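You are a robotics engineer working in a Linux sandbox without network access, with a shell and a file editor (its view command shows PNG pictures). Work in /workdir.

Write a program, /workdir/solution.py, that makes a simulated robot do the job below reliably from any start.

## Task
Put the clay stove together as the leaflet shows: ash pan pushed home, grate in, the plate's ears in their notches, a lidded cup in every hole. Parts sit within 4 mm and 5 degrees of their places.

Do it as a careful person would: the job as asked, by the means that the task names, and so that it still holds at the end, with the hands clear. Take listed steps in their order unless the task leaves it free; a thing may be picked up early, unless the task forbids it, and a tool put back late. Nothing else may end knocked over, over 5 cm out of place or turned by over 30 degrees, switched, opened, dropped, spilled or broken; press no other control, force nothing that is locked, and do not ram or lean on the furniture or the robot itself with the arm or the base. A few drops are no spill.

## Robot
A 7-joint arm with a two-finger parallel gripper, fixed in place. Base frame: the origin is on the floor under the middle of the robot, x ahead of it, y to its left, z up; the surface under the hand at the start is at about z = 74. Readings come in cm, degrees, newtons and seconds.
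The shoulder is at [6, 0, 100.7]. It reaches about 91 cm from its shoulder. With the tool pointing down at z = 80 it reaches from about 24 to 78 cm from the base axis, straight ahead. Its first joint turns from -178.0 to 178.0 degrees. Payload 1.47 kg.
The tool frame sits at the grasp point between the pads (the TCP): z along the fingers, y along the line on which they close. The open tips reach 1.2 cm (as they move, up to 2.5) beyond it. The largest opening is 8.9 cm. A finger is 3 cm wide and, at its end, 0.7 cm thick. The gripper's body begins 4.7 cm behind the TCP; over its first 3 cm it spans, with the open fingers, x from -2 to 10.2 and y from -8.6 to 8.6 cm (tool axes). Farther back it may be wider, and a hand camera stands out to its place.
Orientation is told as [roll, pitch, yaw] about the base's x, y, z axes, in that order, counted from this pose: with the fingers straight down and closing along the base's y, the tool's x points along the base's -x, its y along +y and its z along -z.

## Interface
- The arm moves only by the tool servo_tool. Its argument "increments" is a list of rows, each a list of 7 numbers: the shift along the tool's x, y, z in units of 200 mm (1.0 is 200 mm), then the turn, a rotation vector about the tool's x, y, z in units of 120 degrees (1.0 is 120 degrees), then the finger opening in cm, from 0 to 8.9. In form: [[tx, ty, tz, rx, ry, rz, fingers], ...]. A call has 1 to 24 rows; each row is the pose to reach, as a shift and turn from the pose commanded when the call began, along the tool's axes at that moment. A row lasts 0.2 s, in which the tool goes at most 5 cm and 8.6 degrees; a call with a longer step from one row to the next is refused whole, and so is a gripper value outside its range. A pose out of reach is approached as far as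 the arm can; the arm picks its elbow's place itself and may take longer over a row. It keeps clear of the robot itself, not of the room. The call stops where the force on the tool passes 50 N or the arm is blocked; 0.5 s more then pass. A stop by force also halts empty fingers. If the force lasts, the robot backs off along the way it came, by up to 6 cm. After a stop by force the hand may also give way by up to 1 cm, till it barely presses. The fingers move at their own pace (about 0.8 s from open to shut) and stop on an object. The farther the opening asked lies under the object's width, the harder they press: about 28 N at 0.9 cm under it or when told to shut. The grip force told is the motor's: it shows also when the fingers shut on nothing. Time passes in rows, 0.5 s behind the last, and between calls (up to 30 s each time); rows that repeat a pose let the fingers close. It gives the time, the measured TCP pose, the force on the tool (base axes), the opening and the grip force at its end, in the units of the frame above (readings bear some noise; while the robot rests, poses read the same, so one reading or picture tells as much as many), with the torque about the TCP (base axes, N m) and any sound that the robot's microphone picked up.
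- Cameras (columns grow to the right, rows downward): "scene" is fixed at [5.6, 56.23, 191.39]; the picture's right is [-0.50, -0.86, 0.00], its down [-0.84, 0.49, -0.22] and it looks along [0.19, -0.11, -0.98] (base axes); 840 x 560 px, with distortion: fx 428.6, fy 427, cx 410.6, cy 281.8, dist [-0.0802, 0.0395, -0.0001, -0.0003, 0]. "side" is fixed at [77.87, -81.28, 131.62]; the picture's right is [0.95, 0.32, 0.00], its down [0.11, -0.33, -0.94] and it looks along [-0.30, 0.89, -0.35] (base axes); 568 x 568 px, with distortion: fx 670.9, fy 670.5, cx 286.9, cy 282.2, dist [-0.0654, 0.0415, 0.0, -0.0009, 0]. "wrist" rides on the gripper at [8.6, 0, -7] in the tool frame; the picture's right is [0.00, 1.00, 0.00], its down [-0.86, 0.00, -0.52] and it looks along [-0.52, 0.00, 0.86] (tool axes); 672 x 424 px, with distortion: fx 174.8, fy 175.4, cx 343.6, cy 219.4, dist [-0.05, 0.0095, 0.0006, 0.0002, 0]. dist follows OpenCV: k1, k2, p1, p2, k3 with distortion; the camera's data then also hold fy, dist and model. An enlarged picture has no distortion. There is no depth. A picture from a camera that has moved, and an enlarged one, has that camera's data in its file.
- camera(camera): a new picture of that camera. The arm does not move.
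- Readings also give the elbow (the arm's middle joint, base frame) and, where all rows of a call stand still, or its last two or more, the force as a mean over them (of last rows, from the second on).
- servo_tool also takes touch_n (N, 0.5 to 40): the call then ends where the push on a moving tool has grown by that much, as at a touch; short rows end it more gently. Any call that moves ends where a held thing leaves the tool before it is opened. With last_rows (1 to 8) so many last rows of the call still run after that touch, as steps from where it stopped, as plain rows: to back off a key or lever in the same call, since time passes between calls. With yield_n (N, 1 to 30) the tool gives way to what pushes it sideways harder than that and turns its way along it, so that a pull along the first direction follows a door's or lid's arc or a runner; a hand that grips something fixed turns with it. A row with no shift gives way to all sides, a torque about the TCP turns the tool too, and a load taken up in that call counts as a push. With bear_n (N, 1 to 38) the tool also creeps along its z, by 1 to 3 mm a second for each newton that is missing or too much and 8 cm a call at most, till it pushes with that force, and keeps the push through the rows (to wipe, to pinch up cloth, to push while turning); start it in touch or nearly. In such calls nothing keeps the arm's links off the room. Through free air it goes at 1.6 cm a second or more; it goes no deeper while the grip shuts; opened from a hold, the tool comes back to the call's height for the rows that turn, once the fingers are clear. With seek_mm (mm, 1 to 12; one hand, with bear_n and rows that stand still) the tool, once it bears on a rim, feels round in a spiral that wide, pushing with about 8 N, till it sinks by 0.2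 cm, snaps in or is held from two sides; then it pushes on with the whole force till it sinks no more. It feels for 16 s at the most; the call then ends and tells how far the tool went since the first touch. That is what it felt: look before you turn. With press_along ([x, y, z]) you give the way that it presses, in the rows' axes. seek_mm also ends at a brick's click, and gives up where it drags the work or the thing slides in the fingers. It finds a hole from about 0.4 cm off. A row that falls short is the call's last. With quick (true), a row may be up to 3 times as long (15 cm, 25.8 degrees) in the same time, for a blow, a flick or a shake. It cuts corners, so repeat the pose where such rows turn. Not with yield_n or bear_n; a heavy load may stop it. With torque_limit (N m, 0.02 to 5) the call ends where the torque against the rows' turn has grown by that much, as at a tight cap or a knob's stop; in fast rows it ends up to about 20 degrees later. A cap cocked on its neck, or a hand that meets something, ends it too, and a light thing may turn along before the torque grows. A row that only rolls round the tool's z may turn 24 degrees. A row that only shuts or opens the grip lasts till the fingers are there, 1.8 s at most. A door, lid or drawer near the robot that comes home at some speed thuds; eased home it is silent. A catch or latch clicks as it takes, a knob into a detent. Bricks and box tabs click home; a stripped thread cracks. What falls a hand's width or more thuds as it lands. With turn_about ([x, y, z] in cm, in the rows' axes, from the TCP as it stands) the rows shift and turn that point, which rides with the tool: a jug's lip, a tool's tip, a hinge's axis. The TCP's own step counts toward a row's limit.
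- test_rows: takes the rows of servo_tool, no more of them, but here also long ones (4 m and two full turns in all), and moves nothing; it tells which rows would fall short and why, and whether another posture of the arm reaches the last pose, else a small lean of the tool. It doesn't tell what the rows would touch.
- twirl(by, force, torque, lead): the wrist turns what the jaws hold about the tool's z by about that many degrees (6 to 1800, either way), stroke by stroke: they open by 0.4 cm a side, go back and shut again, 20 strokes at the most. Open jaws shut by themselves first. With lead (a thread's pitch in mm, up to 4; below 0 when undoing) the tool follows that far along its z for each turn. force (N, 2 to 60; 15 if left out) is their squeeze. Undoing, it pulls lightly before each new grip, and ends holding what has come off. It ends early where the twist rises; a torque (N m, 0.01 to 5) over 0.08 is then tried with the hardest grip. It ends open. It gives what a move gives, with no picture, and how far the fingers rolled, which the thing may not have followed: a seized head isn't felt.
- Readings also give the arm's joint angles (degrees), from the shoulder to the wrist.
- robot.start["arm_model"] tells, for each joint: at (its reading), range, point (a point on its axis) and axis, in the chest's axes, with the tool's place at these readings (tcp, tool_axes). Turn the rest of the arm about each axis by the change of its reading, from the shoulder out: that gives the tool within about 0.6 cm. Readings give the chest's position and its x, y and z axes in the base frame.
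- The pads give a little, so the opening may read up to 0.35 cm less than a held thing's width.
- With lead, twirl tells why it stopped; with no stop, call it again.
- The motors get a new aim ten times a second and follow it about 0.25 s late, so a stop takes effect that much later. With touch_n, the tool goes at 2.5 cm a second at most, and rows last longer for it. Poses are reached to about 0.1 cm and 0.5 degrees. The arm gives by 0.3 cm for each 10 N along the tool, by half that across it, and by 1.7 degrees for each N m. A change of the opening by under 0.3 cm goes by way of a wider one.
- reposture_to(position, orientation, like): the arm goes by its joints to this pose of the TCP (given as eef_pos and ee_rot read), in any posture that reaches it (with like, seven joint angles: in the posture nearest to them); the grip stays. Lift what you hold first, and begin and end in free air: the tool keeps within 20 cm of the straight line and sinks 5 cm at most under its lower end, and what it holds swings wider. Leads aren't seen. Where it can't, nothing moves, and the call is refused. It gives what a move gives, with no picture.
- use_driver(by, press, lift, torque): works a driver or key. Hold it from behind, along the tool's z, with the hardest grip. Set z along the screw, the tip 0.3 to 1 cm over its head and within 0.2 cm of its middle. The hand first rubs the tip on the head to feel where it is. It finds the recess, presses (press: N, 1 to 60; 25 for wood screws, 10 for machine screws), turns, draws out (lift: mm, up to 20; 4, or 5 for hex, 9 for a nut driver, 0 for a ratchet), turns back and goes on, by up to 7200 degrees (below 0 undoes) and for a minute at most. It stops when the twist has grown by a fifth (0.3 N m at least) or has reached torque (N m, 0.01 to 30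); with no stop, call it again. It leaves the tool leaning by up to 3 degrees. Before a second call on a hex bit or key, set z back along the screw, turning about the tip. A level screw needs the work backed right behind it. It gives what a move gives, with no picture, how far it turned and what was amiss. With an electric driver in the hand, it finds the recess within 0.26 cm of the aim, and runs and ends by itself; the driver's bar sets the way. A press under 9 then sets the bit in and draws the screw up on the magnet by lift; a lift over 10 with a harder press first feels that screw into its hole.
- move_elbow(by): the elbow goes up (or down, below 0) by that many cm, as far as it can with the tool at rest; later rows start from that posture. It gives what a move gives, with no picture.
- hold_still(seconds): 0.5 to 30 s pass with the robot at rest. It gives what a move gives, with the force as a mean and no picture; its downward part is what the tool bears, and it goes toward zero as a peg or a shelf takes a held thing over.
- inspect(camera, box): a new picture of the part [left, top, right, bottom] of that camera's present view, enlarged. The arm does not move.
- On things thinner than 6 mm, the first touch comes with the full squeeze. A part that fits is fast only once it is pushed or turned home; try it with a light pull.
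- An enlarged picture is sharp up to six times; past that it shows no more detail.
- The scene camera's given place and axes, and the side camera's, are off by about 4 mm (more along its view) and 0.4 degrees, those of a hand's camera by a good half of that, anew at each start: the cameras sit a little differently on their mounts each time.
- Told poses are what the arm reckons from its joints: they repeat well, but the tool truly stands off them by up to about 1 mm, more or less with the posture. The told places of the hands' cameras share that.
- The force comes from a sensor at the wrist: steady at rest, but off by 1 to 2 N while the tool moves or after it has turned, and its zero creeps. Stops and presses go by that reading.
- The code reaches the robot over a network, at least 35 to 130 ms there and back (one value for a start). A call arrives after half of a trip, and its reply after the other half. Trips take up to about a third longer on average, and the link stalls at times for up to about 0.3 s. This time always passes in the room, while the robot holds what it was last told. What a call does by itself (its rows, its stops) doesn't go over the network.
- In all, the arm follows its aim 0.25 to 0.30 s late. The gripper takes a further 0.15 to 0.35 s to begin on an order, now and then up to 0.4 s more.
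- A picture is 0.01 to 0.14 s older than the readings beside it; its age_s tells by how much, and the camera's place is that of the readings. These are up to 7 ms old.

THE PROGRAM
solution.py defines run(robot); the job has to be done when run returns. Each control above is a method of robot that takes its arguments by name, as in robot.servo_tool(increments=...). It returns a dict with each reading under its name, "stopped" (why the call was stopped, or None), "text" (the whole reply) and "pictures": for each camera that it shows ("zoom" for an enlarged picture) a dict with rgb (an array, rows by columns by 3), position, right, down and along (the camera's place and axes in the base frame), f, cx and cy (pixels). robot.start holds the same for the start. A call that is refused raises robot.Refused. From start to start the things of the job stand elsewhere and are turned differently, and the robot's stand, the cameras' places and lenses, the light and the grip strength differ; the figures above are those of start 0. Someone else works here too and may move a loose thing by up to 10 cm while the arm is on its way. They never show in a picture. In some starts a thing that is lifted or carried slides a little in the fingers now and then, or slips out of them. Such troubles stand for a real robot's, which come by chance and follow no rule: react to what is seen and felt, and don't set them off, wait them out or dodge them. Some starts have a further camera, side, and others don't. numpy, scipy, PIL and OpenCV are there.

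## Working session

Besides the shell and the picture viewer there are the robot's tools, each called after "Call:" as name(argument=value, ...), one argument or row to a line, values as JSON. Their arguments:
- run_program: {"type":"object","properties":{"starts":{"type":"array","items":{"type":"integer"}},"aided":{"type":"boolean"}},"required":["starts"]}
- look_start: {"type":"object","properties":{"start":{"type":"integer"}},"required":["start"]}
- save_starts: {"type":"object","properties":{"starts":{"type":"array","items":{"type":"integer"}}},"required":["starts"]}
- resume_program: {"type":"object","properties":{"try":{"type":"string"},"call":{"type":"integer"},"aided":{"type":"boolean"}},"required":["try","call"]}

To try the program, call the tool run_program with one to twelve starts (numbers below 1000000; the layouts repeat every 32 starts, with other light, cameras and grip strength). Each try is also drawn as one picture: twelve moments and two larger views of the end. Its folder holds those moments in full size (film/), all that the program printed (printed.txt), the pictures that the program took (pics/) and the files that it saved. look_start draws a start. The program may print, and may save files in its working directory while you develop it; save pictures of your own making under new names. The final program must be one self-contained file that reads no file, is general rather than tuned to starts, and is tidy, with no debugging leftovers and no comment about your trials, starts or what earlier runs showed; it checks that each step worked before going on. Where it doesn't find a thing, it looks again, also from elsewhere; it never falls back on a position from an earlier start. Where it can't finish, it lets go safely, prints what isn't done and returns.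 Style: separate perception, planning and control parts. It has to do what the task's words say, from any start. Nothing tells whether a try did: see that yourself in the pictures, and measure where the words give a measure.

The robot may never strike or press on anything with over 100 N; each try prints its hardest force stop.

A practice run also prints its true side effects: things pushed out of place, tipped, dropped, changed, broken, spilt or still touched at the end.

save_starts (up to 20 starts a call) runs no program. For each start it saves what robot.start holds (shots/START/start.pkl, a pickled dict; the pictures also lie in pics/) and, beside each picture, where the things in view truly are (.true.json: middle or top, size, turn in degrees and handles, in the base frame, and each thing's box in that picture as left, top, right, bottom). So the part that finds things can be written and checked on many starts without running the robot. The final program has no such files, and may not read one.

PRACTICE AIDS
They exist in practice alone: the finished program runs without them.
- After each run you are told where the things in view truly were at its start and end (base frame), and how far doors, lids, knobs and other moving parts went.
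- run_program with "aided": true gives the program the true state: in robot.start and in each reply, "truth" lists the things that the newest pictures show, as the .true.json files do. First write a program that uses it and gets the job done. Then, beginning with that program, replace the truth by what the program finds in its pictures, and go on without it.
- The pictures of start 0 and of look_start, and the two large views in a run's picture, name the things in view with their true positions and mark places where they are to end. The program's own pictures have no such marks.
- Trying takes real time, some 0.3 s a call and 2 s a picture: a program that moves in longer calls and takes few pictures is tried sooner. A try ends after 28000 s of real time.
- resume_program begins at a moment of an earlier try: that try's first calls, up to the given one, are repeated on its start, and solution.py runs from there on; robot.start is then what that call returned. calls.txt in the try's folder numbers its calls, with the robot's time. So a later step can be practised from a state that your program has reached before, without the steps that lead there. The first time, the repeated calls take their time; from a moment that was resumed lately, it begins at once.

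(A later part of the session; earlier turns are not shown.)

```bash
cd /workdir && cat src/c_planning.py src/d_control.py
```

```text
# ======================================================================================
# Planning
# ======================================================================================

ARM_FOLDED, ARM_STRETCHED = 15.0, 64.0     # the range of the wrist's distance from the shoulder
LEANS = (0, 10, -10, 20, 30, 38)
HEADING_STEP = 15
CARRY_HEIGHT = 5.5     # clears every part that lies on the table
CLASH = 100            # the cost of a pose in which the hand may touch something
RIGHTING_LEANS = (-35, -28, -20, -10, 0, 10, 20, 30, 40, 50, 58)
STANDOFF = 9.0         # from this far the fingers go straight at a stray part
ELBOW_ROOM = 13.0      # the free space that a stray part may need round it
DOOR_LEAN = -5         # keeps the palm off the stove's rim while the pan goes in


def twist_of(tool):
    """How far the hand is turned from the middle of its last joint's range."""
    return wrapped(yaw_of(tool) - bearing(tool[:3, 3] - SHOULDER))


def wrist_centre(tool):
    """The wrist's centre lies behind the hand, and off its axis toward the shoulder."""
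    return moved(tool, 7.6 * unit(moved(inverse(tool), SHOULDER) * [1, 1, 0]) - [0, 0, 24.7])


def wrist_distance(tool):
    return np.linalg.norm(wrist_centre(tool) - SHOULDER)


def arm_points(tool, opening):
    """Points of the hand, and of the underside of the wrist and the forearm."""
    forearm = np.linspace(wrist_centre(tool), SHOULDER, 10)[:4, None] + ring(5.0, -6.0, 6)
    return np.r_[moved(tool, hand_points(opening)), forearm.reshape(-1, 3)]


def within_reach(tool, margin=0.0):
    """A tool pose, shifted toward the shoulder or away from it if the arm would not get there."""
    outward = unit((tool[:3, 3] - SHOULDER) * [1, 1, 0])
    for _ in range(4):
        distance = wrist_distance(tool)
        tool = frame(outward * (np.clip(distance, ARM_FOLDED + margin, ARM_STRETCHED - margin) - distance)) @ tool
    return tool


def strain(tool):
    """How awkward a pose is for the arm; infinite where it is out of reach."""
    distance, twist = wrist_distance(tool), abs(twist_of(tool))
    outward = tool[:2, 2] @ unit(tool[:2, 3] - SHOULDER[:2])
    if not ARM_FOLDED < distance < ARM_STRETCHED or outward > 0.7:     # the wrist would come near the table
        return np.inf
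    return ((max(distance - 58, 22 - distance, 0) / 2.5) ** 2
            + (twist / 120) ** 2 + (max(twist - 130, 0) / 25) ** 2)


def grip_pose(pose, grip, heading, lean):
    """The tool pose that grips an upright part; leaning pads take it near their lowest corner."""
    sine = np.sin(np.radians(lean))
    contact = np.clip(1.7 * sine, -0.9, 0.9)
    point = moved(pose, grip.point) + [0, 0, (1.5 - abs(contact)) * abs(sine)]
    return hand_pose(point, heading, lean) @ frame((contact, 0, -tip_depth(grip.width)))


def squared(hold, grip):
    """A part's pose in the tool's frame once the pads have centred it and squared it to their faces."""
    axis, point = hold[:3, 2], moved(hold, grip.point)
    turn = np.degrees(np.cross(axis, unit(axis * [1, 0, 1])))
    return frame(point * [1, 0, 1], turn) @ frame(-point) @ hold


def righting_lean(kind, hold):
    """The lean that sets a held part down most nearly upright, with the hand off the table; and its tilt then."""
    leans = np.arange(-50, 76)
    up = np.array([np.sin(np.radians(leans)), 0 * leans, -np.cos(np.radians(leans))])
    hand = np.vstack([box_points(box, 20) for box in [PALM_BOX] + UPPER_HAND_BOXES])
    gaps = (hand @ up).min(0) - (moved(hold, kind.corners) @ up).min(0)
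    tilts = np.where(gaps > 0.8, np.degrees(np.arccos(np.clip(hold[:3, 2] @ up, -1, 1))), 360)
    return leans[tilts.argmin()], tilts.min()


def stray_grips(part):
    """The ways to hold a stray part: as usual unless it is tilted too far, or across its widest rim."""
    kind = part.kind
    if tilt_of(part.pose) < (35 if kind is CUP else 60):
        yield kind.grip
    if kind in SMALL_KINDS:
        point = moved(part.pose, kind.middle)
        point[2] = max(point[2] - 1.4, moved(part.pose, kind.corners)[:, 2].min() + 0.25)
        yield Grip(tuple(moved(inverse(part.pose), point)), 2 * kind.radius, CUP.grip.opening)


def viewing_height(kind):
    """How far above its grip the wrist camera sees the whole of a part."""
    return 3 + 0.7 * kind.radius


def polar_pose(direction, distance, z, twist=0.0, lean=0.0, roll=0.0):
    """A tool pose told by its direction and distance from the shoulder."""
    position = moved(upright(*SHOULDER[:2], 0, direction), (distance, 0, z))
    return hand_pose(position, direction + twist, lean, roll)


class Planner:
    """Chooses grips, routes and free places among the things of a world."""

    def __init__(self, world):
        self.world = world

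    def _columns(self, without):
        """The obstacles as upright columns: (x, y, top, bottom, radius)."""
        parts = [part for part in self.world.parts if part is not without]
        if self.world.stove is not None:
            parts.append(Part(STOVE, self.world.stove))
        columns = [(*moved(part.pose, (x, y, top)), part.pose[2, 3] + bottom, radius)
                   for part in parts for x, y, radius, bottom, top in part.kind.columns]
        columns += [(*moved(raised(part.pose, 4), part.kind.middle), TABLE_Z, part.kind.radius)
                    for part in parts if part.astray]
        return np.reshape(columns, (-1, 5))

    def _gaps(self, points, without):
        """How far each point lies beside, above and below each obstacle."""
        columns = self._columns(without)
        beside = np.linalg.norm(points[:, None, :2] - columns[:, :2], axis=2) - columns[:, 4]
        above, below = points[:, 2:] - columns[:, 2], columns[:, 3] - points[:, 2:]
        if self.world.leaflet is None:
            return beside, above, below
        x, y, z = moved(inverse(self.world.leaflet), points).T
        half_width, depth, height = LEAFLET_CORNERS.max(0)
        return (np.c_[beside, np.max([abs(x) - half_width, -y, y - depth], axis=0) - 2.0],
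                np.c_[above, z - height * np.clip((y + 2.0) / depth, 0, 1.1)], np.c_[below, -z])

    def clearance(self, points, without=None, beneath=False):
        """How far a body of these points lies from the nearest obstacle that reaches up to it.

        Unless it may lie `beneath` an obstacle, the way up from it has to be free as well.
        """
        beside, above, below = self._gaps(points, without)
        gaps = np.maximum(beside, np.maximum(above, below) if beneath else above)
        return gaps[:, above.min(0) < 0.25].min(initial=np.inf)

    def _cost(self, tool, part, opening=None, beneath=False):
        """How awkward and cramped a pose is in which the hand takes or leaves a part."""
        cost = max(strain(tool), strain(raised(tool, viewing_height(part.kind))))
        if np.isfinite(cost):
            gap = self.clearance(arm_points(tool, opening or part.kind.grip.opening), part, beneath)
            cost += 4 * max(1.8 - gap, 0) ** 2 + (CLASH if gap < 0.2 else 0)
        return cost

    def _hidden_share(self, points, tool, part):
        """The share of these points that things other than a part hide from the wrist camera."""
        rays = np.linspace(points, moved(tool, CAMERA_PLACE), 12)
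        inside = (np.max(self._gaps(rays.reshape(-1, 3), part), axis=0) < 0).any(1)
        return inside.reshape(rays.shape[:2]).any(0).mean()

    def _options(self, part, pose, lean):
        """The (cost, heading in the part's frame, tool pose) of each free way to grip a part at a pose."""
        turns = (-90, 90) if part.kind is PAN else range(0, 360, HEADING_STEP)
        tools = [grip_pose(pose, part.kind.grip, yaw_of(pose) + turn, lean) for turn in turns]
        costs = [self._cost(tool, part)
                 + 20 * self._hidden_share(moved(tool, ring(2.7, 2.5, 8)), raised(tool, 3.3), part) for tool in tools]
        return [option for option in zip(costs, turns, tools) if option[0] < CLASH]

    def grip_for(self, part, goal=None):
        """The best tool pose to take a part, and to bring it to a goal; None if one grip won't do."""
        best, least = None, np.inf
        for lean in LEANS:
            if abs(lean) / 8 < least:
                picks = self._options(part, part.pose, lean)
                pairs = zip(picks, picks) if goal is None else product(picks, self._options(part, goal, lean))
                for pick, put in pairs:
                    cost = pick[0] + put[0] + abs(lean) / 8 + abs(twist_of(pick[2]) - twist_of(put[2])) / 360
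                    if cost < least and (pick[1] - put[1]) % (part.kind.period or HEADING_STEP) == 0:
                        best, least = pick[2], cost
        return best

    def first_of(self, parts):
        """Parts at arm's length go first, as a leaning hand needs the far holes; then those near the stove."""
        return min(parts, key=lambda part: apart(part.pose, self.world.stove)
                   - 10 * max(apart(part.pose, frame(SHOULDER)) - 70, 0))

    def door_grip(self, pan):
        """The tool pose to take the pan for the door, with the camera over its handle; or None."""
        tool = grip_pose(pan.pose, PAN.grip, yaw_of(pan.pose) - 90, DOOR_LEAN)
        return tool if self._cost(tool, pan) < CLASH else None

    def righting_grip(self, part, grip):
        """The tool pose to take a stray part, leaning so that it can then be turned upright; or None."""
        def cost(tool):
            effort = (self._cost(tool, part, grip.opening, beneath=True)
                      + self._cost(backed(tool, STANDOFF), part, grip.opening))
            if effort >= CLASH:
                return np.inf
            hold = inverse(tool) @ part.pose
            return (effort + 150 * hold[1, 2] ** 2 + (righting_lean(part.kind, hold)[1] / 15) ** 2
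                    + abs(hand_angles(tool)[1]) / 20)

        if part.kind is PAN:
            headings = yaw_of(part.pose) + np.array([-90, 90])
        else:
            headings = bearing(part.pose[:3, 2]) + np.arange(0, 360, HEADING_STEP)
        leans = RIGHTING_LEANS if part.kind in SMALL_KINDS else LEANS
        tool = min((grip_pose(part.pose, grip, *angles) for angles in product(headings, leans)), key=cost)
        return tool if np.isfinite(cost(tool)) else None

    def crowding(self, stray):
        """The standing part that hems in a stray part most, or None."""
        def gap(part):
            return np.linalg.norm(moved(part.pose, part.kind.corners) - stray.pose[:3, 3], axis=1).min()

        return min((part for part in self.world.standing() if gap(part) < ELBOW_ROOM - 2), key=gap, default=None)

    def turned_for(self, part, hold, goal, tool):
        """Of the turns in which a held part fits its goal, the one that the hand gets to most easily."""
        def cost(pose):
            release = pose @ inverse(hold)
            return self._cost(release, part) + abs(twist_of(release) - twist_of(tool)) / 360

        yaws = range(0, 360, part.kind.period or HEADING_STEP)
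        return min((goal @ upright(0, 0, 0, yaw) for yaw in yaws), key=cost)

    def _doorway_gap(self, points):
        """How far points lie from the strip before the door that the pan and the hand need."""
        x, y, _ = moved(inverse(self.world.stove), points).T
        return np.max([abs(x) - 7, -33 - y, y + 7], axis=0)

    def in_doorway(self):
        return [part for part in self.world.standing() if part.kind is not PAN
                and self._doorway_gap(moved(part.pose, part.kind.corners)).min() < 0]

    def _free_points(self, part):
        """Points of the table, best first, at which a part is out of the way and easy to reach."""
        def distance(centre):
            return np.linalg.norm(points[:, :2] - centre[:2], axis=1)

        points = level_grid((*part.pose[:2, 3], TABLE_Z), 60, 2.0).reshape(-1, 3)
        gaps = [self._gaps(points, part)[0].min(1) - 2.8, self._doorway_gap(points) - 1,
                distance(self.world.stove[:, 3]) - STOVE_RADIUS - 7, self.world.inside_table(points) - 5]
        gaps += [distance(other.pose[:, 3]) - ELBOW_ROOM
                 for other in self.world.parts if other.astray and other is not part]
        spare = 6 if part.astray else 0
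        cost = (distance(part.pose[:, 3]) + 30 * np.maximum(part.kind.radius + spare - np.min(gaps, axis=0), 0)
                + 5 * np.maximum(abs(distance(SHOULDER) - 47) - 15 + spare, 0))
        return points[np.argsort(cost)]

    def set_down_pose(self, part, hold):
        """The tool pose that sets a held part, as upright as can be, on a free place of the table."""
        lean, tilt = righting_lean(part.kind, hold)
        sideways = np.copysign(90, twist_of(part.pose @ inverse(hold)))
        choices = []
        for point in self._free_points(part)[:200]:
            for twist in [sideways] if abs(lean) > max(LEANS) + 5 else (0, -45, 45, -90, 90):
                tool = hand_pose((0, 0, 0), bearing(point - SHOULDER) + twist, lean)
                bottom = (*moved(tool @ hold, part.kind.middle)[:2], moved(tool @ hold, part.kind.corners)[:, 2].min())
                tool = frame(point - bottom) @ tool
                choices.append((self._cost(tool, part, WIDEST if tilt > 20 else None), tool))
            if min(cost for cost, _ in choices) < 5:
                break
        return min(choices, key=lambda choice: choice[0])[1]

    def lookout(self, point, height, twist=0.0, lean=0):
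        """A tool pose from which the wrist camera looks at a point, if it can with this lean."""
        heading = bearing(point - SHOULDER) + twist
        tools = []
        for more, shift in product((0, 10, -10, 20, 30, 45), (0, -4)):
            tool = hand_pose(point, heading, lean + more) @ frame((shift, 0, -height))
            tool = raised(tool, max(self._safe_height(arm_points(tool, WIDEST), None), 0))
            tools.append((strain(tool) + abs(more) / 12 + abs(shift) / 3, tool))
        return within_reach(min(tools, key=lambda choice: choice[0])[1], 1.0)

    def lookouts(self, part):
        """Three lookouts, as far apart as may be, from which nothing hides a stray part."""
        def cost(trio):
            return hidden[list(trio)].sum() + max(sights[one] @ sights[other] for one, other in combinations(trio, 2))

        centre = moved(part.pose, part.kind.middle)
        tools = [self.lookout(centre, 15, twist, -22) for twist in range(-150, 151, 20)]
        sights = [unit(moved(tool, CAMERA_PLACE) - centre) for tool in tools]
        hidden = np.array([self._hidden_share(centre + ring(1.5, 0, 8), tool, part) + strain(tool) / 100
                           for tool in tools])
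        return [tools[index] for index in min(combinations(range(len(tools)), 3), key=cost)]

    def route(self, start, goal, last_joint, opening, load=None, hold=None):
        """Poses from start to goal: round the shoulder, and up and down as the obstacles demand."""
        def polar(tool, near_twist):
            offset = tool[:3, 3] - SHOULDER
< truncated lines 287-336 >
..., :3, :3] = Slerp(marks, Rotation.from_matrix(path[:, :3, :3]))(stops).as_matrix()
    rows[:, :3, 3] = np.stack([np.interp(stops, marks, axis) for axis in path[:, :3, 3].T], 1)
    return rows


def offset(pose, other):
    """The shift and the turn that lead from one pose to another, in the first one's axes."""
    step = inverse(pose) @ other
    return step[:3, 3], rotation_vector(step)


def difference(pose, other):
    """How unlike two poses are; 5 degrees count as a centimetre."""
    shift, turn = offset(pose, other)
    return np.hypot(np.linalg.norm(shift), np.linalg.norm(turn) / 5)


class Arm:
    """Moves the tool and keeps the newest readings."""

    ROWS_PER_CALL = 22

    def __init__(self, robot):
        self.robot = robot
        self._take(robot.start)
        self.fingers = min(self.opening, WIDEST)
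        self.settled = True

    def _take(self, reply):
        roll, pitch, yaw = reply["ee_rot"]
        self.pose = hand_pose(reply["eef_pos"], yaw - 180, pitch, roll)
        self.direction = bearing(self.pose[:3, 3] - SHOULDER)
        self.opening = reply["grip_width"]
        self.joints = reply["joint angles"]
        self.elbow = np.array(reply["elbow"])
        return reply.get("stopped")

    def _call(self, control, **arguments):
        self.settled = False
        return self._take(control(**arguments))

    def _send(self, poses, **options):
        """Runs rows to these poses; gives why they were stopped, or None."""
        for first in range(0, len(poses), self.ROWS_PER_CALL):
            batch = poses[first:first + self.ROWS_PER_CALL]
            rows = [np.r_[shift / 20, turn / 120, self.fingers].tolist()
                    for shift, turn in (offset(self.pose, pose) for pose in batch)]
            stopped = self._call(self.robot.servo_tool, increments=rows, **options)
            if stopped or difference(batch[-1], self.pose) > 1.0:
                return stopped or "out of reach"
        return None

    def move(self, *path, stride=3.0):
        """Goes through free air along these poses."""
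        stopped = self._send(paced([self.pose, *path], stride))
        if stopped:
            raise Setback("the arm did not arrive: " + stopped.partition(";")[0])

    def feel(self, goal, force=5.0, stride=0.5):
        """Goes slowly toward a pose till it meets this force; tells whether it was stopped."""
        return self._send(paced([self.pose, goal], stride), touch_n=force) is not None

    def grip(self, opening):
        """Sets the fingers and waits for them."""
        self.fingers = float(np.clip(opening, 0, WIDEST))
        self._send([self.pose])

    def settle(self):
        """Waits till the hand has stopped swaying."""
        if not self.settled:
            self._call(self.robot.hold_still, seconds=0.5)
            self.settled = True

    def is_wound_up(self):
        """Whether the first and third joints have drifted against each other, or the wrist has flipped over."""
        drift = max(abs(self.joints[2]), abs(self.joints[0] - self.direction))
        return drift > 55 or self.joints[5] < -40

    def unwind(self):
        """Takes the posture with the elbow straight up; this needs free air all round."""
        like = [self.direction, 0, 0, 100, 0, 85, -twist_of(self.pose)]
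        heading, lean, roll = hand_angles(self.pose)
        self._call(self.robot.reposture_to, position=self.pose[:3, 3].tolist(),
                   orientation=[roll, lean, wrapped(heading + 180)], like=like)


class Handler:
    """Takes parts and puts them down, and looks and feels whether that worked."""

    def __init__(self, arm, eyes, world, planner):
        self.arm, self.eyes, self.world, self.planner = arm, eyes, world, planner
        self.load = None    # the part in the fingers
        self.grip = None    # how it is held
        self.hold = None    # its pose in the tool's frame

    # ---- Moving and looking ----

    def _follow_route(self, goal):
        opening = self.grip.width if self.load else self.arm.fingers
        self.arm.move(*self.planner.route(self.arm.pose, goal, self.arm.joints[-1], opening, self.load, self.hold))

    def travel(self, goal):
        if self.load is None and self.arm.is_wound_up():
            eased = twist_of(self.arm.pose) + 0.7 * self.arm.joints[-1]
            self._follow_route(polar_pose(self.arm.direction, 44, TABLE_Z + 36, eased))
            self.arm.unwind()
        self._follow_route(goal)
        self.check_load()

    def look_from(self, lookout, point, radius):
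        """Goes to a lookout and gives a close view of what lies within a radius of a point."""
        self.arm.fingers = WIDEST
        self.travel(lookout)
        return self.eyes.close_up(point + ring(radius, 0))

    def look_at(self, point, radius, height, twist=0.0):
        return self.look_from(self.planner.lookout(point, height, twist), point, radius)

    def close_up(self, kind, pose):
        return self.eyes.close_up(moved(pose, kind.corners * [1.15, 1.15, 1] + np.sign(kind.corners) * [1, 1, 0]))

    def is_holding(self):
        return self.load is not None and self.arm.opening > self.arm.fingers + 0.6

    def check_load(self):
        if self.load and not self.is_holding():
            raise Setback(f"the {self.load.kind.name} slipped out")

    def look_at_load(self):
        """Sees how the load lies in the fingers."""
        self.check_load()
        kind = self.load.kind
        view = self.close_up(kind, self.arm.pose @ self.hold)
        hold, share = measure_held(view, kind, self.arm.pose, self.hold)
        if share > 0.4:
            self.hold = hold

    # ---- Taking ----

    def pick(self, part, plan):
        """Takes a standing part with the tool pose that `plan(part)` gives for its present place."""
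        kind = part.kind
        heading, lean, _ = hand_angles(self._hover(part, plan))
        for height in (3.6, 3.3):
            view = self.world.table_only(self.close_up(kind, part.pose))
            pose, share = measure([view], kind.edges, part.pose, STANDING, 0.7)
            if share < (0.6 if kind in SMALL_KINDS else 0.45):
                self._doubt(part)
            heading += wrapped(yaw_of(pose) - yaw_of(part.pose), kind.period or 1)
            part.pose, tool = pose, grip_pose(pose, kind.grip, heading, lean)
            self.arm.move(raised(tool, height), stride=2.0)
        self._grasp(part, kind.grip, tool)

    def _doubt(self, part):
        """A part does not look as it should: it has been moved just now, or it does not stand upright."""
        expected = part.pose
        self.world.notice(self.eyes.wrist(), expected[:2, 3], 20)
        part.astray = apart(part.pose, expected) < 1.5
        raise Setback(f"the {part.kind.name} does not stand as expected")

    def move_aside(self, part):
        """Brings a standing part to a place where it is out of the way and easy to reach."""
        self.pick(part, self.planner.grip_for)
        self.set_down()

    def _hover(self, part, plan):
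        """Brings the hand over a part, following it if it has been moved; gives the pose to grip it."""
        self.arm.fingers = part.kind.grip.opening
        for _ in range(4):
            tool, expected = plan(part), part.pose
            if tool is None:
                part.astray = self.planner.grip_for(part) is None
                raise Setback(f"the {part.kind.name} is hard to reach")
            self.travel(raised(tool, viewing_height(part.kind)))
            self.world.notice(self.eyes.wrist(), expected[:2, 3], 20)
            if part not in self.world.parts:
                break
            turn = wrapped(yaw_of(part.pose) - yaw_of(expected), part.kind.period or 1)
            if apart(part.pose, expected) < 2.0 and abs(turn) < 10:
                return frame(part.pose[:3, 3], (0, 0, turn)) @ frame(-expected[:3, 3]) @ tool
        raise Setback(f"the {part.kind.name} is no longer where it was")

    def _grasp(self, part, grip, tool, slack=0.5):
        """Brings the fingers round a part and closes them; its width may be off by `slack`."""
        if self.arm.feel(tool, 6) and difference(self.arm.pose, tool) > 0.45:
            raise Setback(f"the fingers met something on the way to the {part.kind.name}")
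        self.arm.grip(grip.width - slack - 0.8)
        if abs(self.arm.opening - grip.width) > slack:
            raise Setback(f"the fingers did not close on the {part.kind.name}")
        self.load, self.grip = part, replace(grip, width=round(self.arm.opening, 1))
        self.hold = squared(inverse(self.arm.pose) @ part.pose, grip)
        self._draw_clear()

    def _draw_clear(self):
        """Draws the load out from under the stove's rim and the plate's ears, if it lies there."""
        outward = unit((self.arm.pose[:3, 3] - self.world.stove[:3, 3]) * [1, 1, 0])
        way = self.planner.way_out(self.arm.pose, moved(self.hold, self.load.kind.corners), outward, self.load)
        if way.any() and self.arm.feel(frame(way + [0, 0, 0.2]) @ self.arm.pose, 12):
            raise Setback(f"the {self.load.kind.name} is caught under the stove")

    # ---- Putting ----

    def _drift(self, bearer, goal):
        """Looks past the load at the part that is to bear it; gives the move that this part has made."""
        if bearer is None:
            return np.eye(4)
        view = self.eyes.close_up(moved(goal, ring(self.load.kind.radius + 2.5, 0.8)))
        view.hide_part(self.load.kind, self.arm.pose @ self.hold)
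        for part in self.world.of(self.load.kind, seated=True):
            view.hide_part(part.kind, part.pose)
        pose, share = measure([view], bearer.kind.seated_edges, bearer.pose, SEATED, 0.4)
        return pose @ inverse(bearer.pose) if share > 0.5 else np.eye(4)

    def insert(self, goal, approach, bearer=None):
        """Carries the load to `approach` above a goal, lowers it till it rests there, and lets go.

        A load that comes down off centre is lifted and lowered anew. Gives the goal as it was last seen.
        """
        planned = self.planner.turned_for(self.load, self.hold, goal, self.arm.pose)
        self.travel(raised(planned @ inverse(self.hold), approach))
        for attempt, nudge in enumerate([*np.zeros((3, 3)), *ring(0.25, 0, 4)]):
            self.look_at_load()
            goal = self._drift(bearer, planned) @ planned
            release = frame(nudge) @ goal @ inverse(self.hold)
            self.arm.move(raised(release, approach))
            touched = (self.arm.feel(raised(release, 1.3), 4)
                       or self.arm.feel(raised(release, -0.8), 8, stride=0.18))
            self.check_load()
            if not touched:
                raise Setback(f"nothing bears the {self.load.kind.name}")
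            is_down = self.arm.pose[2, 3] - release[2, 3] < 0.35
            if is_down and (apart(self.arm.pose, release) < 0.11 or attempt >= 2):
                self.load.astray = True
                self.let_go()
                return goal
            self.arm.move(raised(release, approach), stride=1.0)
        raise Setback(f"the {self.load.kind.name} did not go down")

    def set_down(self, release=None):
        """Puts the load on the table: with this tool pose, or else on a free place."""
        part = self.load
        part.pose = self.arm.pose @ self.hold
        if release is None:
            release = self.planner.set_down_pose(part, self.hold)
        self.travel(raised(release, CARRY_HEIGHT))
        if not self.arm.feel(raised(release, 0.8), 4):
            self.arm.feel(raised(release, -1.0), 3, stride=0.2)
        self.check_load()
        self.let_go()
        part.pose = upright(*moved(part.pose, (0, 0, 1))[:2], TABLE_Z, yaw_of(part.pose))
        part.astray = False

    def let_go(self):
        """Opens the fingers and rises to where the part is in full view."""
        part, self.load = self.load, None
        part.pose = self.arm.pose @ self.hold
        self.arm.grip(self.grip.opening if tilt_of(part.pose) < 20 else WIDEST)
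        self._rise(viewing_height(part.kind))

    def _rise(self, height):
        """Lifts the empty hand, after drawing it back if it lies under something."""
        tool = self.arm.pose
        tool = frame(self.planner.way_out(tool, hand_points(self.arm.fingers), -tool[:3, 2])) @ tool
        self.arm.move(tool, within_reach(raised(tool, height)), stride=2.0)

    def free_hand(self):
        """Sets down what the fingers still hold, or else opens them and lifts the hand."""
        if self.is_holding():
            self._draw_clear()
            self.set_down()
            return
        if self.load:
            self.world.parts.remove(self.load)
            self.load = None
        self.arm.grip(max(self.arm.fingers, self.arm.opening + 1.3))
        self._rise(np.clip(TABLE_Z + 20 - self.arm.pose[2, 3], 0, 7))

    # ---- Parts that have fallen ----

    def examine(self, part):
        """Looks at a stray part from three sides to see how it lies; tells whether it is there."""
        kind, on_stove = part.kind, self.world.is_on_stove(part.pose)
        centre = moved(part.pose, kind.middle)
        views = [self.world.strays_only(self.look_from(lookout, centre, kind.radius + 5), kind, on_stove)
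                 for lookout in self.planner.lookouts(part)]
        lowest = TABLE_Z + on_stove * (GRATE_Z if kind is GRATE else PLATE_Z)
        pose, share = fit_silhouette(views, kind, centre, (lowest, lowest + (5.5 if on_stove else 2.5)))
        part.pose = right_way_round(views, pose) if kind is CUP else pose
        if kind is not CUP and tilt_of(pose) < 35:
            pose, agreement = measure(views, kind.edges, pose, UNSETTLED, 0.8)
            if agreement > 0.45:
                part.pose, share = pose, 1.0
        return share > 0.75 and self.world.inside_table(moved(part.pose, kind.middle)) > -1

    def rescue(self, part):
        """Stands a stray part upright on the table, where it is easy to take."""
        if not self.examine(part):
            self.world.parts.remove(part)
            return
        stands = tilt_of(part.pose) < 2 and abs(part.pose[2, 3] - TABLE_Z) < 0.2
        if stands and part.tries < 2 and self.planner.grip_for(part) is not None:
            part.pose, part.astray = upright(*part.pose[:2, 3], TABLE_Z, yaw_of(part.pose)), False
            return
        for grip in stray_grips(part):
            tool = self.planner.righting_grip(part, grip)
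            if tool is not None:
                self.arm.fingers = grip.opening
                self.travel(backed(tool, STANDOFF))
                self._grasp(part, grip, tool, slack=0.5 if grip is part.kind.grip else 4.5)
                self.set_down()
                return
        neighbour = self.planner.crowding(part)
        if neighbour is None:
            raise Setback(f"the {part.kind.name} lies where the hand cannot take it")
        self.move_aside(neighbour)
        self.rescue(part)
```

```bash
cd /workdir && cat src/e_job.py
```

```text
# ======================================================================================
# The job
# ======================================================================================

# Where the pan's middle lies along the stove's y axis.
PAN_CLEAR, PAN_AT_DOOR, PAN_HALF_IN = -22.8, -19.4, -14.6
PAN_HOME = CHAMBER_BACK - PAN_NOSE


def sits_at(kind, pose, goal, slack, tilt):
    """Whether a part, as measured, lies within `slack` and `tilt` of its place."""
    shift = moved(pose, kind.middle) - moved(goal, kind.middle)
    turn = wrapped(yaw_of(pose) - yaw_of(goal), kind.period or 1)
    return np.hypot(*shift[:2]) < slack and abs(shift[2]) < 0.5 and abs(turn) < 3.5 and tilt_of(pose) < tilt


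class Job:
    """Assembles the stove step by step and checks each step."""

    def __init__(self, robot):
        self.setbacks = (Setback, robot.Refused)
        self.arm = Arm(robot)
        self.eyes = Eyes(robot, self.arm)
        self.world = World(SHOULDER[:2])
        self.planner = Planner(self.world)
        self.hand = Handler(self.arm, self.eyes, self.world, self.planner)

    # ---- Finding things ----

    def wide_views(self):
        """Views of the whole table: with the arm drawn to either side, then from the wrist."""
        side = -np.copysign(80, self.eyes.scene_place[1, 3])
        self.arm.fingers = WIDEST
        for direction in (side, -side):
            self.hand.travel(polar_pose(direction, 32, TABLE_Z + 34))
            yield self.eyes.scene()
        if self.world.stove is not None:
            for point in moved(self.world.stove, ring(STOVE_RADIUS + 7, 0, 5)):
                self.hand.travel(self.planner.lookout(point, 20))
                yield self.eyes.wrist()
        for direction in np.linspace(-side, side, 5):
            self.hand.travel(polar_pose(direction, 48, TABLE_Z + 34, lean=25))
            yield self.eyes.wrist()

    def stove_view(self, height, twist=0.0, margin=2.5):
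        top = moved(self.world.stove, (0, 0, STOVE_HEIGHT))
        return self.hand.look_at(top, STOVE_RADIUS + margin, height, twist)

    def find_things(self):
        """Finds everything, then measures the stove and the wrist camera's mounting together."""
        for view in self.wide_views():
            self.world.survey(view)
            if self.world.is_complete():
                break
        if self.world.stove is None:
            raise Setback("the stove is not in sight")
        views = [self.stove_view(height, twist) for height, twist in ((16, 0), (11, -100), (9, 0), (11, 100))]
        fix, stove, share = calibrate(views, measure_empty_stove(views[0], self.world.stove)[0])
        if share < 0.45:
            self.world.stove = None
            raise Setback("the stove could not be measured")
        error = stove[:3, 3] - self.world.stove[:3, 3]
        self.eyes.correct(fix, error)
        self.world.shift(error)
        self.world.stove = stove

    def suspects(self, kind):
        """Points at which a missing part may lie: first on the stove, then on the table."""
        world = self.world
        if kind is not PAN:
            centre = moved(world.stove, (0, 0, 3 + (GRATE_Z if kind is GRATE else PLATE_Z)))
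            points = patches(world.strays_only(self.stove_view(16), kind, True), kind, centre, 24)
            yield from (point for point in points if world.is_on_stove(frame(point)))
        for view in self.wide_views():
            world.survey(view)
            if not world.lacks(kind):
                return
            points = patches(world.strays_only(view, kind, False), kind, moved(world.stove, (0, 0, 1.5)), 85)
            yield from [point for point in points
                        if world.inside_table(point) > 0 and np.linalg.norm(point - SHOULDER) < 88][:2]

    def search(self, kind):
        """Looks for missing parts of a kind, and stands up those that have fallen."""
        visited = []
        for point in self.suspects(kind):
            if all(np.linalg.norm(point - other) > 2.5 for other in visited):
                visited.append(point)
                self.world.parts.append(Part(kind, frame(point - kind.middle), astray=True))
                self.hand.rescue(self.world.parts[-1])
            if not self.world.lacks(kind):
                return
        self.look_over(kind)

    def loose(self, kind):
        """The part of this kind that is to be taken next."""
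        for part in [part for part in self.world.parts if part.astray and (part.kind is kind or part.tries < 3)]:
            part.tries += 1
            self.hand.rescue(part)
        if self.world.lacks(kind):
            self.search(kind)
        parts = self.world.of(kind, seated=False)
        if not parts:
            raise Setback(f"no loose {kind.name} is in sight")
        return self.planner.first_of(parts)

    # ---- The ash pan ----

    def pan_at(self, y, x=0.0, lift=0.0):
        return self.world.stove @ upright(x, y, SILL_Z + lift)

    def fit_pan(self):
        pan = self.loose(PAN)
        while self.planner.in_doorway():
            self.hand.move_aside(self.planner.in_doorway()[0])
        x, y, _ = moved(inverse(self.world.stove) @ pan.pose, (0, PAN_NOSE, 0))
        if abs(x) > 0.7 or y < PAN_AT_DOOR + PAN_NOSE + 2.5:
            self.start_pan(pan)
        self.push_pan_home(pan)

    def start_pan(self, pan):
        """Slides the pan's nose into the door and lets go."""
        hand = self.hand
        if self.planner.door_grip(pan) is None:
            before_door = self.pan_at(PAN_CLEAR, lift=-SILL_Z)
            hand.pick(pan, partial(self.planner.grip_for, goal=before_door))
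            hand.set_down(before_door @ inverse(hand.hold))
        hand.pick(pan, self.planner.door_grip)

        def tool_at(y, x=0.0, lift=0.3):
            return self.pan_at(y, x, lift) @ inverse(hand.hold)

        hover = tool_at(PAN_CLEAR - 1.7, lift=3.5)
        hand.travel(hover if np.isfinite(strain(hover)) else tool_at(PAN_CLEAR, lift=3.5))
        for x in (0, 0, 0.17, -0.17, 0.34, -0.34):
            hand.look_at_load()
            if self.arm.feel(tool_at(PAN_AT_DOOR, x)):
                raise Setback("something stands before the door")
            if not self.arm.feel(tool_at(PAN_HALF_IN, x), stride=0.25):
                self.arm.feel(tool_at(PAN_HALF_IN, x, -0.1), 3, stride=0.15)
                return hand.let_go()
            hand.check_load()
            self.arm.move(tool_at(PAN_AT_DOOR, x), tool_at(PAN_CLEAR, lift=1.5), stride=0.6)
        raise Setback("the ash pan caught at the door")

    def push_pan_home(self, pan):
        """Pushes the pan by its knob till it meets the back of the chamber."""
        def behind(pose, gap):
            return grip_pose(pose @ upright(0, -gap, 0), PAN_PUSH, yaw_of(self.world.stove) - 90, 0)

        def look(pose):
            self.arm.fingers = WIDEST
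            self.hand.travel(raised(behind(pose, -1.0), 9))
            view = self.world.table_only(self.hand.close_up(PAN, pose))
            pan.pose, share = measure([view], PAN.seated_edges, pose, SLIDING)
            if share < 0.4:
                raise Setback("the ash pan's handle is not in sight")

        look(pan.pose)
        self.arm.fingers = PAN_PUSH.opening
        self.arm.move(raised(behind(pan.pose, 1.0), 4.0), stride=1.5)
        if self.arm.feel(raised(behind(pan.pose, 1.0), 0.3)):
            raise Setback("the fingers met something on the way down")
        home = self.pan_at(PAN_HOME)
        stopped = self.arm.feel(behind(home, 0.8), 10) or self.arm.feel(behind(home, -0.8), 5, stride=0.1)
        short = moved(inverse(home), behind(home, 0)[:3, 3])[1] - moved(inverse(home), self.arm.pose[:3, 3])[1]
        pan.pose = self.pan_at(PAN_HOME - short)
        self.arm.move(behind(pan.pose, 1.0), raised(behind(pan.pose, 1.5), 5), stride=1.5)
        look(pan.pose)
        if not (stopped and short < 0.3 and sits_at(PAN, pan.pose, home, slack=0.5, tilt=3.0)):
            raise Setback("the ash pan is not home")
        pan.seated = True

    # ---- The parts that go in from above ----

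    def seat(self, kind, goal, bearer=None, approach=3.5):
        """Brings a part to its place in the stove and sees that it sits there."""
        part = self.loose(kind)
        if self.planner.grip_for(part, goal) is None:
            self.hand.move_aside(part)
        self.hand.pick(part, partial(self.planner.grip_for, goal=goal))
        goal = self.hand.insert(goal, approach, bearer)
        views = [self.hand.close_up(kind, part.pose)]
        if not self.confirm(part, goal, views):
            views += [self.hand.look_at(moved(goal, kind.middle), kind.radius + 2, viewing_height(kind) + 5, twist)
                      for twist in (-80, 80)]
            part.pose = goal
            if not self.confirm(part, goal, views):
                raise Setback(f"the {kind.name} does not sit properly")

    @staticmethod
    def confirm(part, goal, views, slack=0.38, tilt=2.4):
        """Measures a part in the stove and notes whether it sits at its goal."""
        part.pose, share = measure(views, part.kind.seated_edges, part.pose, UNSETTLED)
        part.seated = share > 0.45 and sits_at(part.kind, part.pose, goal, slack, tilt)
        part.astray = not part.seated
        if part.seated:
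            part.pose = upright(*part.pose[:2, 3], goal[2, 3], yaw_of(part.pose))
        return part.seated

    def seat_all(self, kind, places):
        """Fills these places (goal, bearer), the farthest first."""
        for goal, bearer in sorted(places, key=lambda place: -apart(place[0], frame(SHOULDER))):
            if all(apart(goal, part.pose) > 2 for part in self.world.of(kind, seated=True)):
                self.seat(kind, goal, bearer)
        self.look_over(kind)

    def look_over(self, kind):
        """Sees from two sides whether the parts of a kind that are in the stove still sit there, uncovered."""
        views = [self.stove_view(14, twist) for twist in (-80, 80)]
        if not all([self.confirm(part, part.pose, views, slack=0.7, tilt=8.0)
                    for part in self.world.of(kind, seated=True)]):
            raise Setback(f"a {kind.name} has come out of its place")

    def fit_grate(self):
        self.seat(GRATE, raised(self.world.stove, GRATE_Z), approach=6.5)

    def fit_plate(self):
        self.seat(PLATE, raised(self.world.stove, PLATE_Z))

    def fit_cups(self):
        plate = self.world.of(PLATE, seated=True)[0]
        self.seat_all(CUP, [(plate.pose @ upright(*hole, CUP_IN_PLATE), plate) for hole in HOLES])

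    def fit_lids(self):
        self.seat_all(LID, [(raised(cup.pose, LID_ON_CUP), cup) for cup in self.world.of(CUP, seated=True)])

    # ---- The whole ----

    def recover(self):
        """Frees the hand, and sees how things lie around it and whether the stove has stayed."""
        self.hand.free_hand()
        if self.world.stove is not None:
            self.world.notice(self.eyes.wrist(), self.arm.pose[:2, 3], 25)
            self.world.follow_stove(self.stove_view(16, margin=12))

    def withdraw(self):
        self.hand.free_hand()
        self.hand.travel(polar_pose(self.arm.direction, 38, TABLE_Z + 34))

    def attempt(self, name, step, tries=10):
        """Tries a step till it works, or fails so often without a further part going in; tells which."""
        failures = Counter()
        while max(failures.values(), default=0) < tries:
            try:
                if failures:
                    self.recover()
                step()
                return True
            except self.setbacks as setback:
                print(f"{name}: {setback}")
                failures[sum(part.seated for part in self.world.parts)] += 1
        return False

    def run(self):
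        steps = [("finding the parts", self.find_things), ("ash pan", self.fit_pan), ("grate", self.fit_grate),
                 ("mould plate", self.fit_plate), ("cups", self.fit_cups), ("lids", self.fit_lids)]
        while steps and self.attempt(*steps[0]):
            steps.pop(0)
        self.attempt("withdrawing", self.withdraw, 3)
        print("Not done: " + ", ".join(name for name, _ in steps) if steps else "The stove is put together.")


def run(robot):
    Job(robot).run()
```

```bash
cd /workdir && sed -n 345,400p src/a_model.py; sed -n 1,240p src/b_perception.py
```

```text
def on_leaflet(across, up):
    """Points of the leaflet's face, which leans back toward its +y."""
    return moved(frame(turn=(60, 0, 0)), lattice(across, up, [0]))


LEAFLET_CORNERS = on_leaflet([-21, 21], [0, 29.7])
LEAFLET = Kind("leaflet", period=360,
               colours=[(np.r_[on_leaflet([0, -20.2, -10.1, 10.1, 20.2], [1.5, 6, 11, 16, 21]),
                               on_leaflet([-15, -5, 5, 15], [0.7])], GREY),
                        (on_leaflet([-16.5, -13.5, -6.5, -3.5, 3.5, 6.5, 13.5, 16.5], [5, 17]), ANY - GREY),
                        (lattice(range(-20, 21, 5), [-1.0], [0]), WOOD),
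                        (on_leaflet([-22.3, 22.3], [1, 4, 7]), WOOD)])

SMALL_KINDS = (CUP, LID)
LOOSE_KINDS = (PAN, GRATE, PLATE, *SMALL_KINDS)


# ======================================================================================
# Perception
# ======================================================================================


def told_place(picture):
    """The pose of a picture's camera, as the robot tells it."""
    pose = frame(picture["position"])
    pose[:3, :3] = np.stack([picture[axis] for axis in ("right", "down", "along")], 1)
    return pose


class Lens:
    """A camera's optics."""

    def __init__(self, picture):
        self.focal = np.array([picture["f"], picture.get("fy", picture["f"])])
        self.centre = np.array([picture["cx"], picture["cy"]])
        self.distortion = picture.get("dist", np.zeros(5))
        self.size = np.array(picture["rgb"].shape[1::-1])

    def pixels(self, points):
        """Where points given in the camera's own frame lie in the picture."""
        k1, k2, p1, p2, k3 = self.distortion
        depth = np.maximum(points[..., 2], 0.01)
        x, y = points[..., 0] / depth, points[..., 1] / depth
        r2 = x * x + y * y
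        gain = 1 + r2 * (k1 + r2 * (k2 + r2 * k3))
        bent = np.stack([x * gain + 2 * p1 * x * y + p2 * (r2 + 2 * x * x),
                         y * gain + p1 * (r2 + 2 * y * y) + 2 * p2 * x * y], -1)
        bent /= np.maximum(1, np.abs(bent).max(-1, keepdims=True) / 10)
        return bent * self.focal + self.centre


def hues(rgb):
    """The redness, yellowness and brightness of colours."""
    return np.log(np.maximum(rgb, 1)) @ np.float32([[1, 0, 0], [-1, 1, 1], [0, -1, 0]])


class View(Lens):
    """A picture, its camera's pose, and which of its pixels nothing known hides."""

    def __init__(self, picture, pose):
        super().__init__(picture)
        self.pose = pose
        self.image = cv2.GaussianBlur(np.asarray(picture["rgb"], np.float32), (0, 0), 0.8) + 8
        self.colour = hues(self.image)
        self.clear = np.ones(self.size[::-1], np.uint8)

    def project(self, points):
        return self.pixels(moved(inverse(self.pose), points))

    def covered_by(self, points):
        """The pixels that the convex body spanned by these points covers."""
        corners = cv2.convexHull(self.project(points).round().astype(np.int32))
        return cv2.fillConvexPoly(np.zeros_like(self.clear), corners, 1) > 0

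    def hide(self, points):
        self.clear[self.covered_by(points)] = 0

    def hide_part(self, kind, pose):
        for solid in kind.solids:
            self.hide(moved(pose, solid + 0.3 * unit(solid - solid.mean(0))))

    def read(self, image, pixels):
        """An image's values at these pixels; 0 outside it."""
        index = pixels.round().astype(int)
        inside = ((index >= 0) & (index < self.size)).all(-1)
        index[~inside] = 0
        values = image[index[..., 1], index[..., 0]]
        values[~inside] = 0
        return values

    @cached_property
    def material(self):
        """The material that each pixel shows, judged against the colour of the table's wood."""
        red, yellow, _ = cv2.split(self.colour)
        woody = (red > 0.04) & (red < 0.34) & (yellow > 0.18) & (yellow > red - 0.04) & (self.clear > 0)
        wood = np.median(self.colour[woody] if woody.any() else self.colour.reshape(-1, 3), axis=0)
        red, yellow, bright = cv2.split(self.colour - wood)
        return np.select([red > 0.13, (bright < -0.5) & (yellow < -0.1), red + yellow < -0.27],
                         [CLAY, BLACK, GREY], WOOD).astype(np.uint8)

    def materials(self, points):
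        """The material that shows at each point; 0 where it is out of sight."""
        return self.read(self.material * self.clear, self.project(points))


# ---- Finding things by their colours ----


def colour_match(view, colours, places):
    """How well a view agrees with a thing at each place (x, y, z, yaw), from 0 to 1."""
    yaws = np.radians(places[:, 3:])
    cos, sin = np.cos(yaws), np.sin(yaws)
    total = np.zeros(len(places))
    for points, wanted in colours:
        x, y, z = points.T
        seen = view.materials(places[:, None, :3]
                              + np.stack([cos * x - sin * y, sin * x + cos * y, z + 0 * cos], -1))
        total += ((seen & wanted) > 0).sum(1) / np.maximum((seen > 0).sum(1), 0.6 * len(points))
    return total / len(colours)


def best_place(view, kind, place, step):
    """Refines a place: the middle of the places around it that match best."""
    for scale in (1.0, 0.4):
        shifts = np.linspace(-step, step, 7) * scale
        turns = np.linspace(-9, 9, 7) * scale if kind.period else [0]
        places = place + np.insert(lattice(shifts, shifts, turns), 2, 0, axis=1)
        scores = colour_match(view, kind.colours, places)
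        place = places[scores > scores.max() - 0.01].mean(0)
    return place, scores.max()


def spot(view, kind, centre, reach, least=0.84):
    """The poses, best first, at which a view shows things of a kind within reach of a point."""
    step = 0.8 if kind in SMALL_KINDS else 1.5
    points = level_grid((*centre[:2], TABLE_Z), reach, step).reshape(-1, 3)
    sight = view.pose[:3, 3] - points
    points = points[(sight[:, 2] > 0.52 * np.linalg.norm(sight, axis=1))]
    nearest, wanted = min(((point, wanted) for group, wanted in kind.colours for point in group),
                          key=lambda sample: np.hypot(*sample[0][:2]))
    around = view.materials(points[:, None] + ring(np.hypot(*nearest[:2]), nearest[2], 6))
    points = points[(around & wanted).any(1)]
    if kind is LEAFLET:
        points = points[(view.materials(points[:, None] + ring(1.5, 0, 6)) == WOOD).any(1)]
    if not len(points):
        return []
    batches = [np.c_[points, np.full(len(points), yaw)] for yaw in np.arange(0, kind.period or 1, 10)]
    places = np.vstack(batches)
    scores = np.concatenate([colour_match(view, kind.colours, batch) for batch in batches])
    found = []
    for _ in range(3 * kind.count + 3):
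        if scores.max() < least - 0.2:
            break
        seed = places[scores.argmax()]
        scores[np.linalg.norm(places[:, :2] - seed[:2], axis=1) < 3.5] = 0
        found.append(best_place(view, kind, seed, step))
    poses = []
    for place, score in sorted(found, key=lambda find: -find[1]):
        if score >= least and all(apart(upright(*place), pose) > 4 for pose in poses):
            poses.append(upright(*place))
    if kind in SMALL_KINDS:
        poses = [pose for pose in poses if is_lid_coloured(view, pose) == (kind is LID)]
    return poses[:kind.count]


def is_lid_coloured(view, pose):
    """Lids are of a paler and yellower clay than cups."""
    def colour(points, material):
        colours = view.read(view.colour, view.project(points))
        shown = view.materials(points) == material
        return np.median(colours[shown] if shown.any() else colours, axis=0)

    inside, outside = colour(moved(pose, ring(1.5, 1.5, 24)), CLAY), colour(moved(pose, ring(3.9, 1.0, 24)), WOOD)
    return (inside - outside) @ [0, 1, 0.4] > -0.16


def wood_around(view, pose):
    """Points of the bare wooden surface on which a thing stands."""
    points = level_grid(pose[:3, 3], 110, 1.0)
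    labels = ndimage.label(ndimage.binary_opening(view.materials(points) == WOOD, np.ones((3, 3))))[0]
    near = labels[(labels > 0) & (np.linalg.norm(points - pose[:3, 3], axis=2) < 24)]
    return points[np.isin(labels, near)]


def patches(view, kind, centre, reach):
    """The middles, largest first, of patches that may be parts of a kind lying at a centre's height."""
    step = 0.3
    points = level_grid(centre, reach, step)
    labels = ndimage.label(ndimage.binary_opening(view.materials(points) & kind.material, np.ones((4, 4))))[0]
    sizes = np.bincount(labels.ravel()) * (step / kind.radius) ** 2
    return [points[labels == label].mean(0) for label in np.argsort(-sizes) if label and 0.4 < sizes[label] < 7]


# ---- Finding how a fallen part lies ----


def fit_silhouette(views, kind, centre, heights):
    """The pose near a point that best explains a part's silhouettes, and the share of them it explains.

    The part's lowest point lies between the two `heights`.
    """
    step, slack = kind.radius / 25, 2 + kind.radius / 3
    points = level_grid(centre, 2 * kind.radius + slack, step)
    votes = [np.where(seen & kind.material, 1.0, -1.0 * (seen > 0))
             for seen in (view.materials(points) for view in views)]
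    corners, middle = kind.corners, kind.middle

    def pose_for(values):
        x, y, bottom, tilt, direction, yaw = values
        pose = upright(x, y, 0, direction) @ frame(turn=(0, tilt, 0)) @ upright(0, 0, 0, yaw - direction)
        pose = pose @ frame(-middle)
        return raised(pose, bottom - moved(pose, corners)[:, 2].min())

    def votes_under(pose):
        for view, vote in zip(views, votes):
            eye, shadow = view.pose[:3, 3], np.zeros(vote.shape, np.uint8)
            for solid in kind.solids:
                rays = moved(pose, solid) - eye
                cells = (eye + rays * (centre[2] - eye[2]) / rays[:, 2:] - points[0, 0]) / step
                cv2.fillConvexPoly(shadow, cv2.convexHull(np.int32(cells[:, 1::-1].round())), 1)
            yield vote[shadow > 0]

    bounds = [(centre[0] - slack, centre[0] + slack), (centre[1] - slack, centre[1] + slack), heights]
    fits = [differential_evolution(lambda values: -sum(vote.sum() for vote in votes_under(pose_for(values))),
                                   bounds + [tilts, (0, 400), (0, kind.period)],
                                   popsize=10, maxiter=50, tol=0.003, polish=False, seed=0)
            for tilts in ([(0, 60), (60, 120), (120, 180)] if kind in SMALL_KINDS else [(0, 15), (0, 50)])]
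    pose = pose_for(min(fits, key=lambda fit: fit.fun).x)
    under = np.concatenate(list(votes_under(pose)))
    return pose, (under > 0).sum() / max((under != 0).sum(), 0.35 * len(under), 1)


def right_way_round(views, pose):
    """A cup has nearly the same silhouettes either way up; whether its mouth shows decides."""
    flipped = pose @ frame(CUP.middle, (180, 0, 0)) @ frame(-CUP.middle)
    mouth_up, mouth_down = sorted((pose, flipped), key=tilt_of)
    if tilt_of(mouth_up) > 50:
        return pose
    mouth_up = measure(views, CUP_EDGES, mouth_up, UNSETTLED)[0]
    return mouth_up if measure(views, MOUTH_EDGES, mouth_up, [0.03] * 6, 0.15)[1] > 0.5 else mouth_down


# ---- Measuring poses by their edges ----


def fall_along(profiles):
    return ndimage.correlate1d(profiles, [0.25, 0.4, 0.35, 0, -0.35, -0.4, -0.25], axis=1)


def steepest_near(profiles, peaks):
    """For each profile of colours: where the change that shows at its peak is steepest."""
    rows = np.arange(len(peaks))
    fall = fall_along(profiles)[rows[:, None], peaks[:, None] + np.arange(-5, 6)]
    slope = np.einsum("nsc,nc->ns", fall, fall[:, 5])
    best = 1 + slope[:, 1:-1].argmax(1)
```

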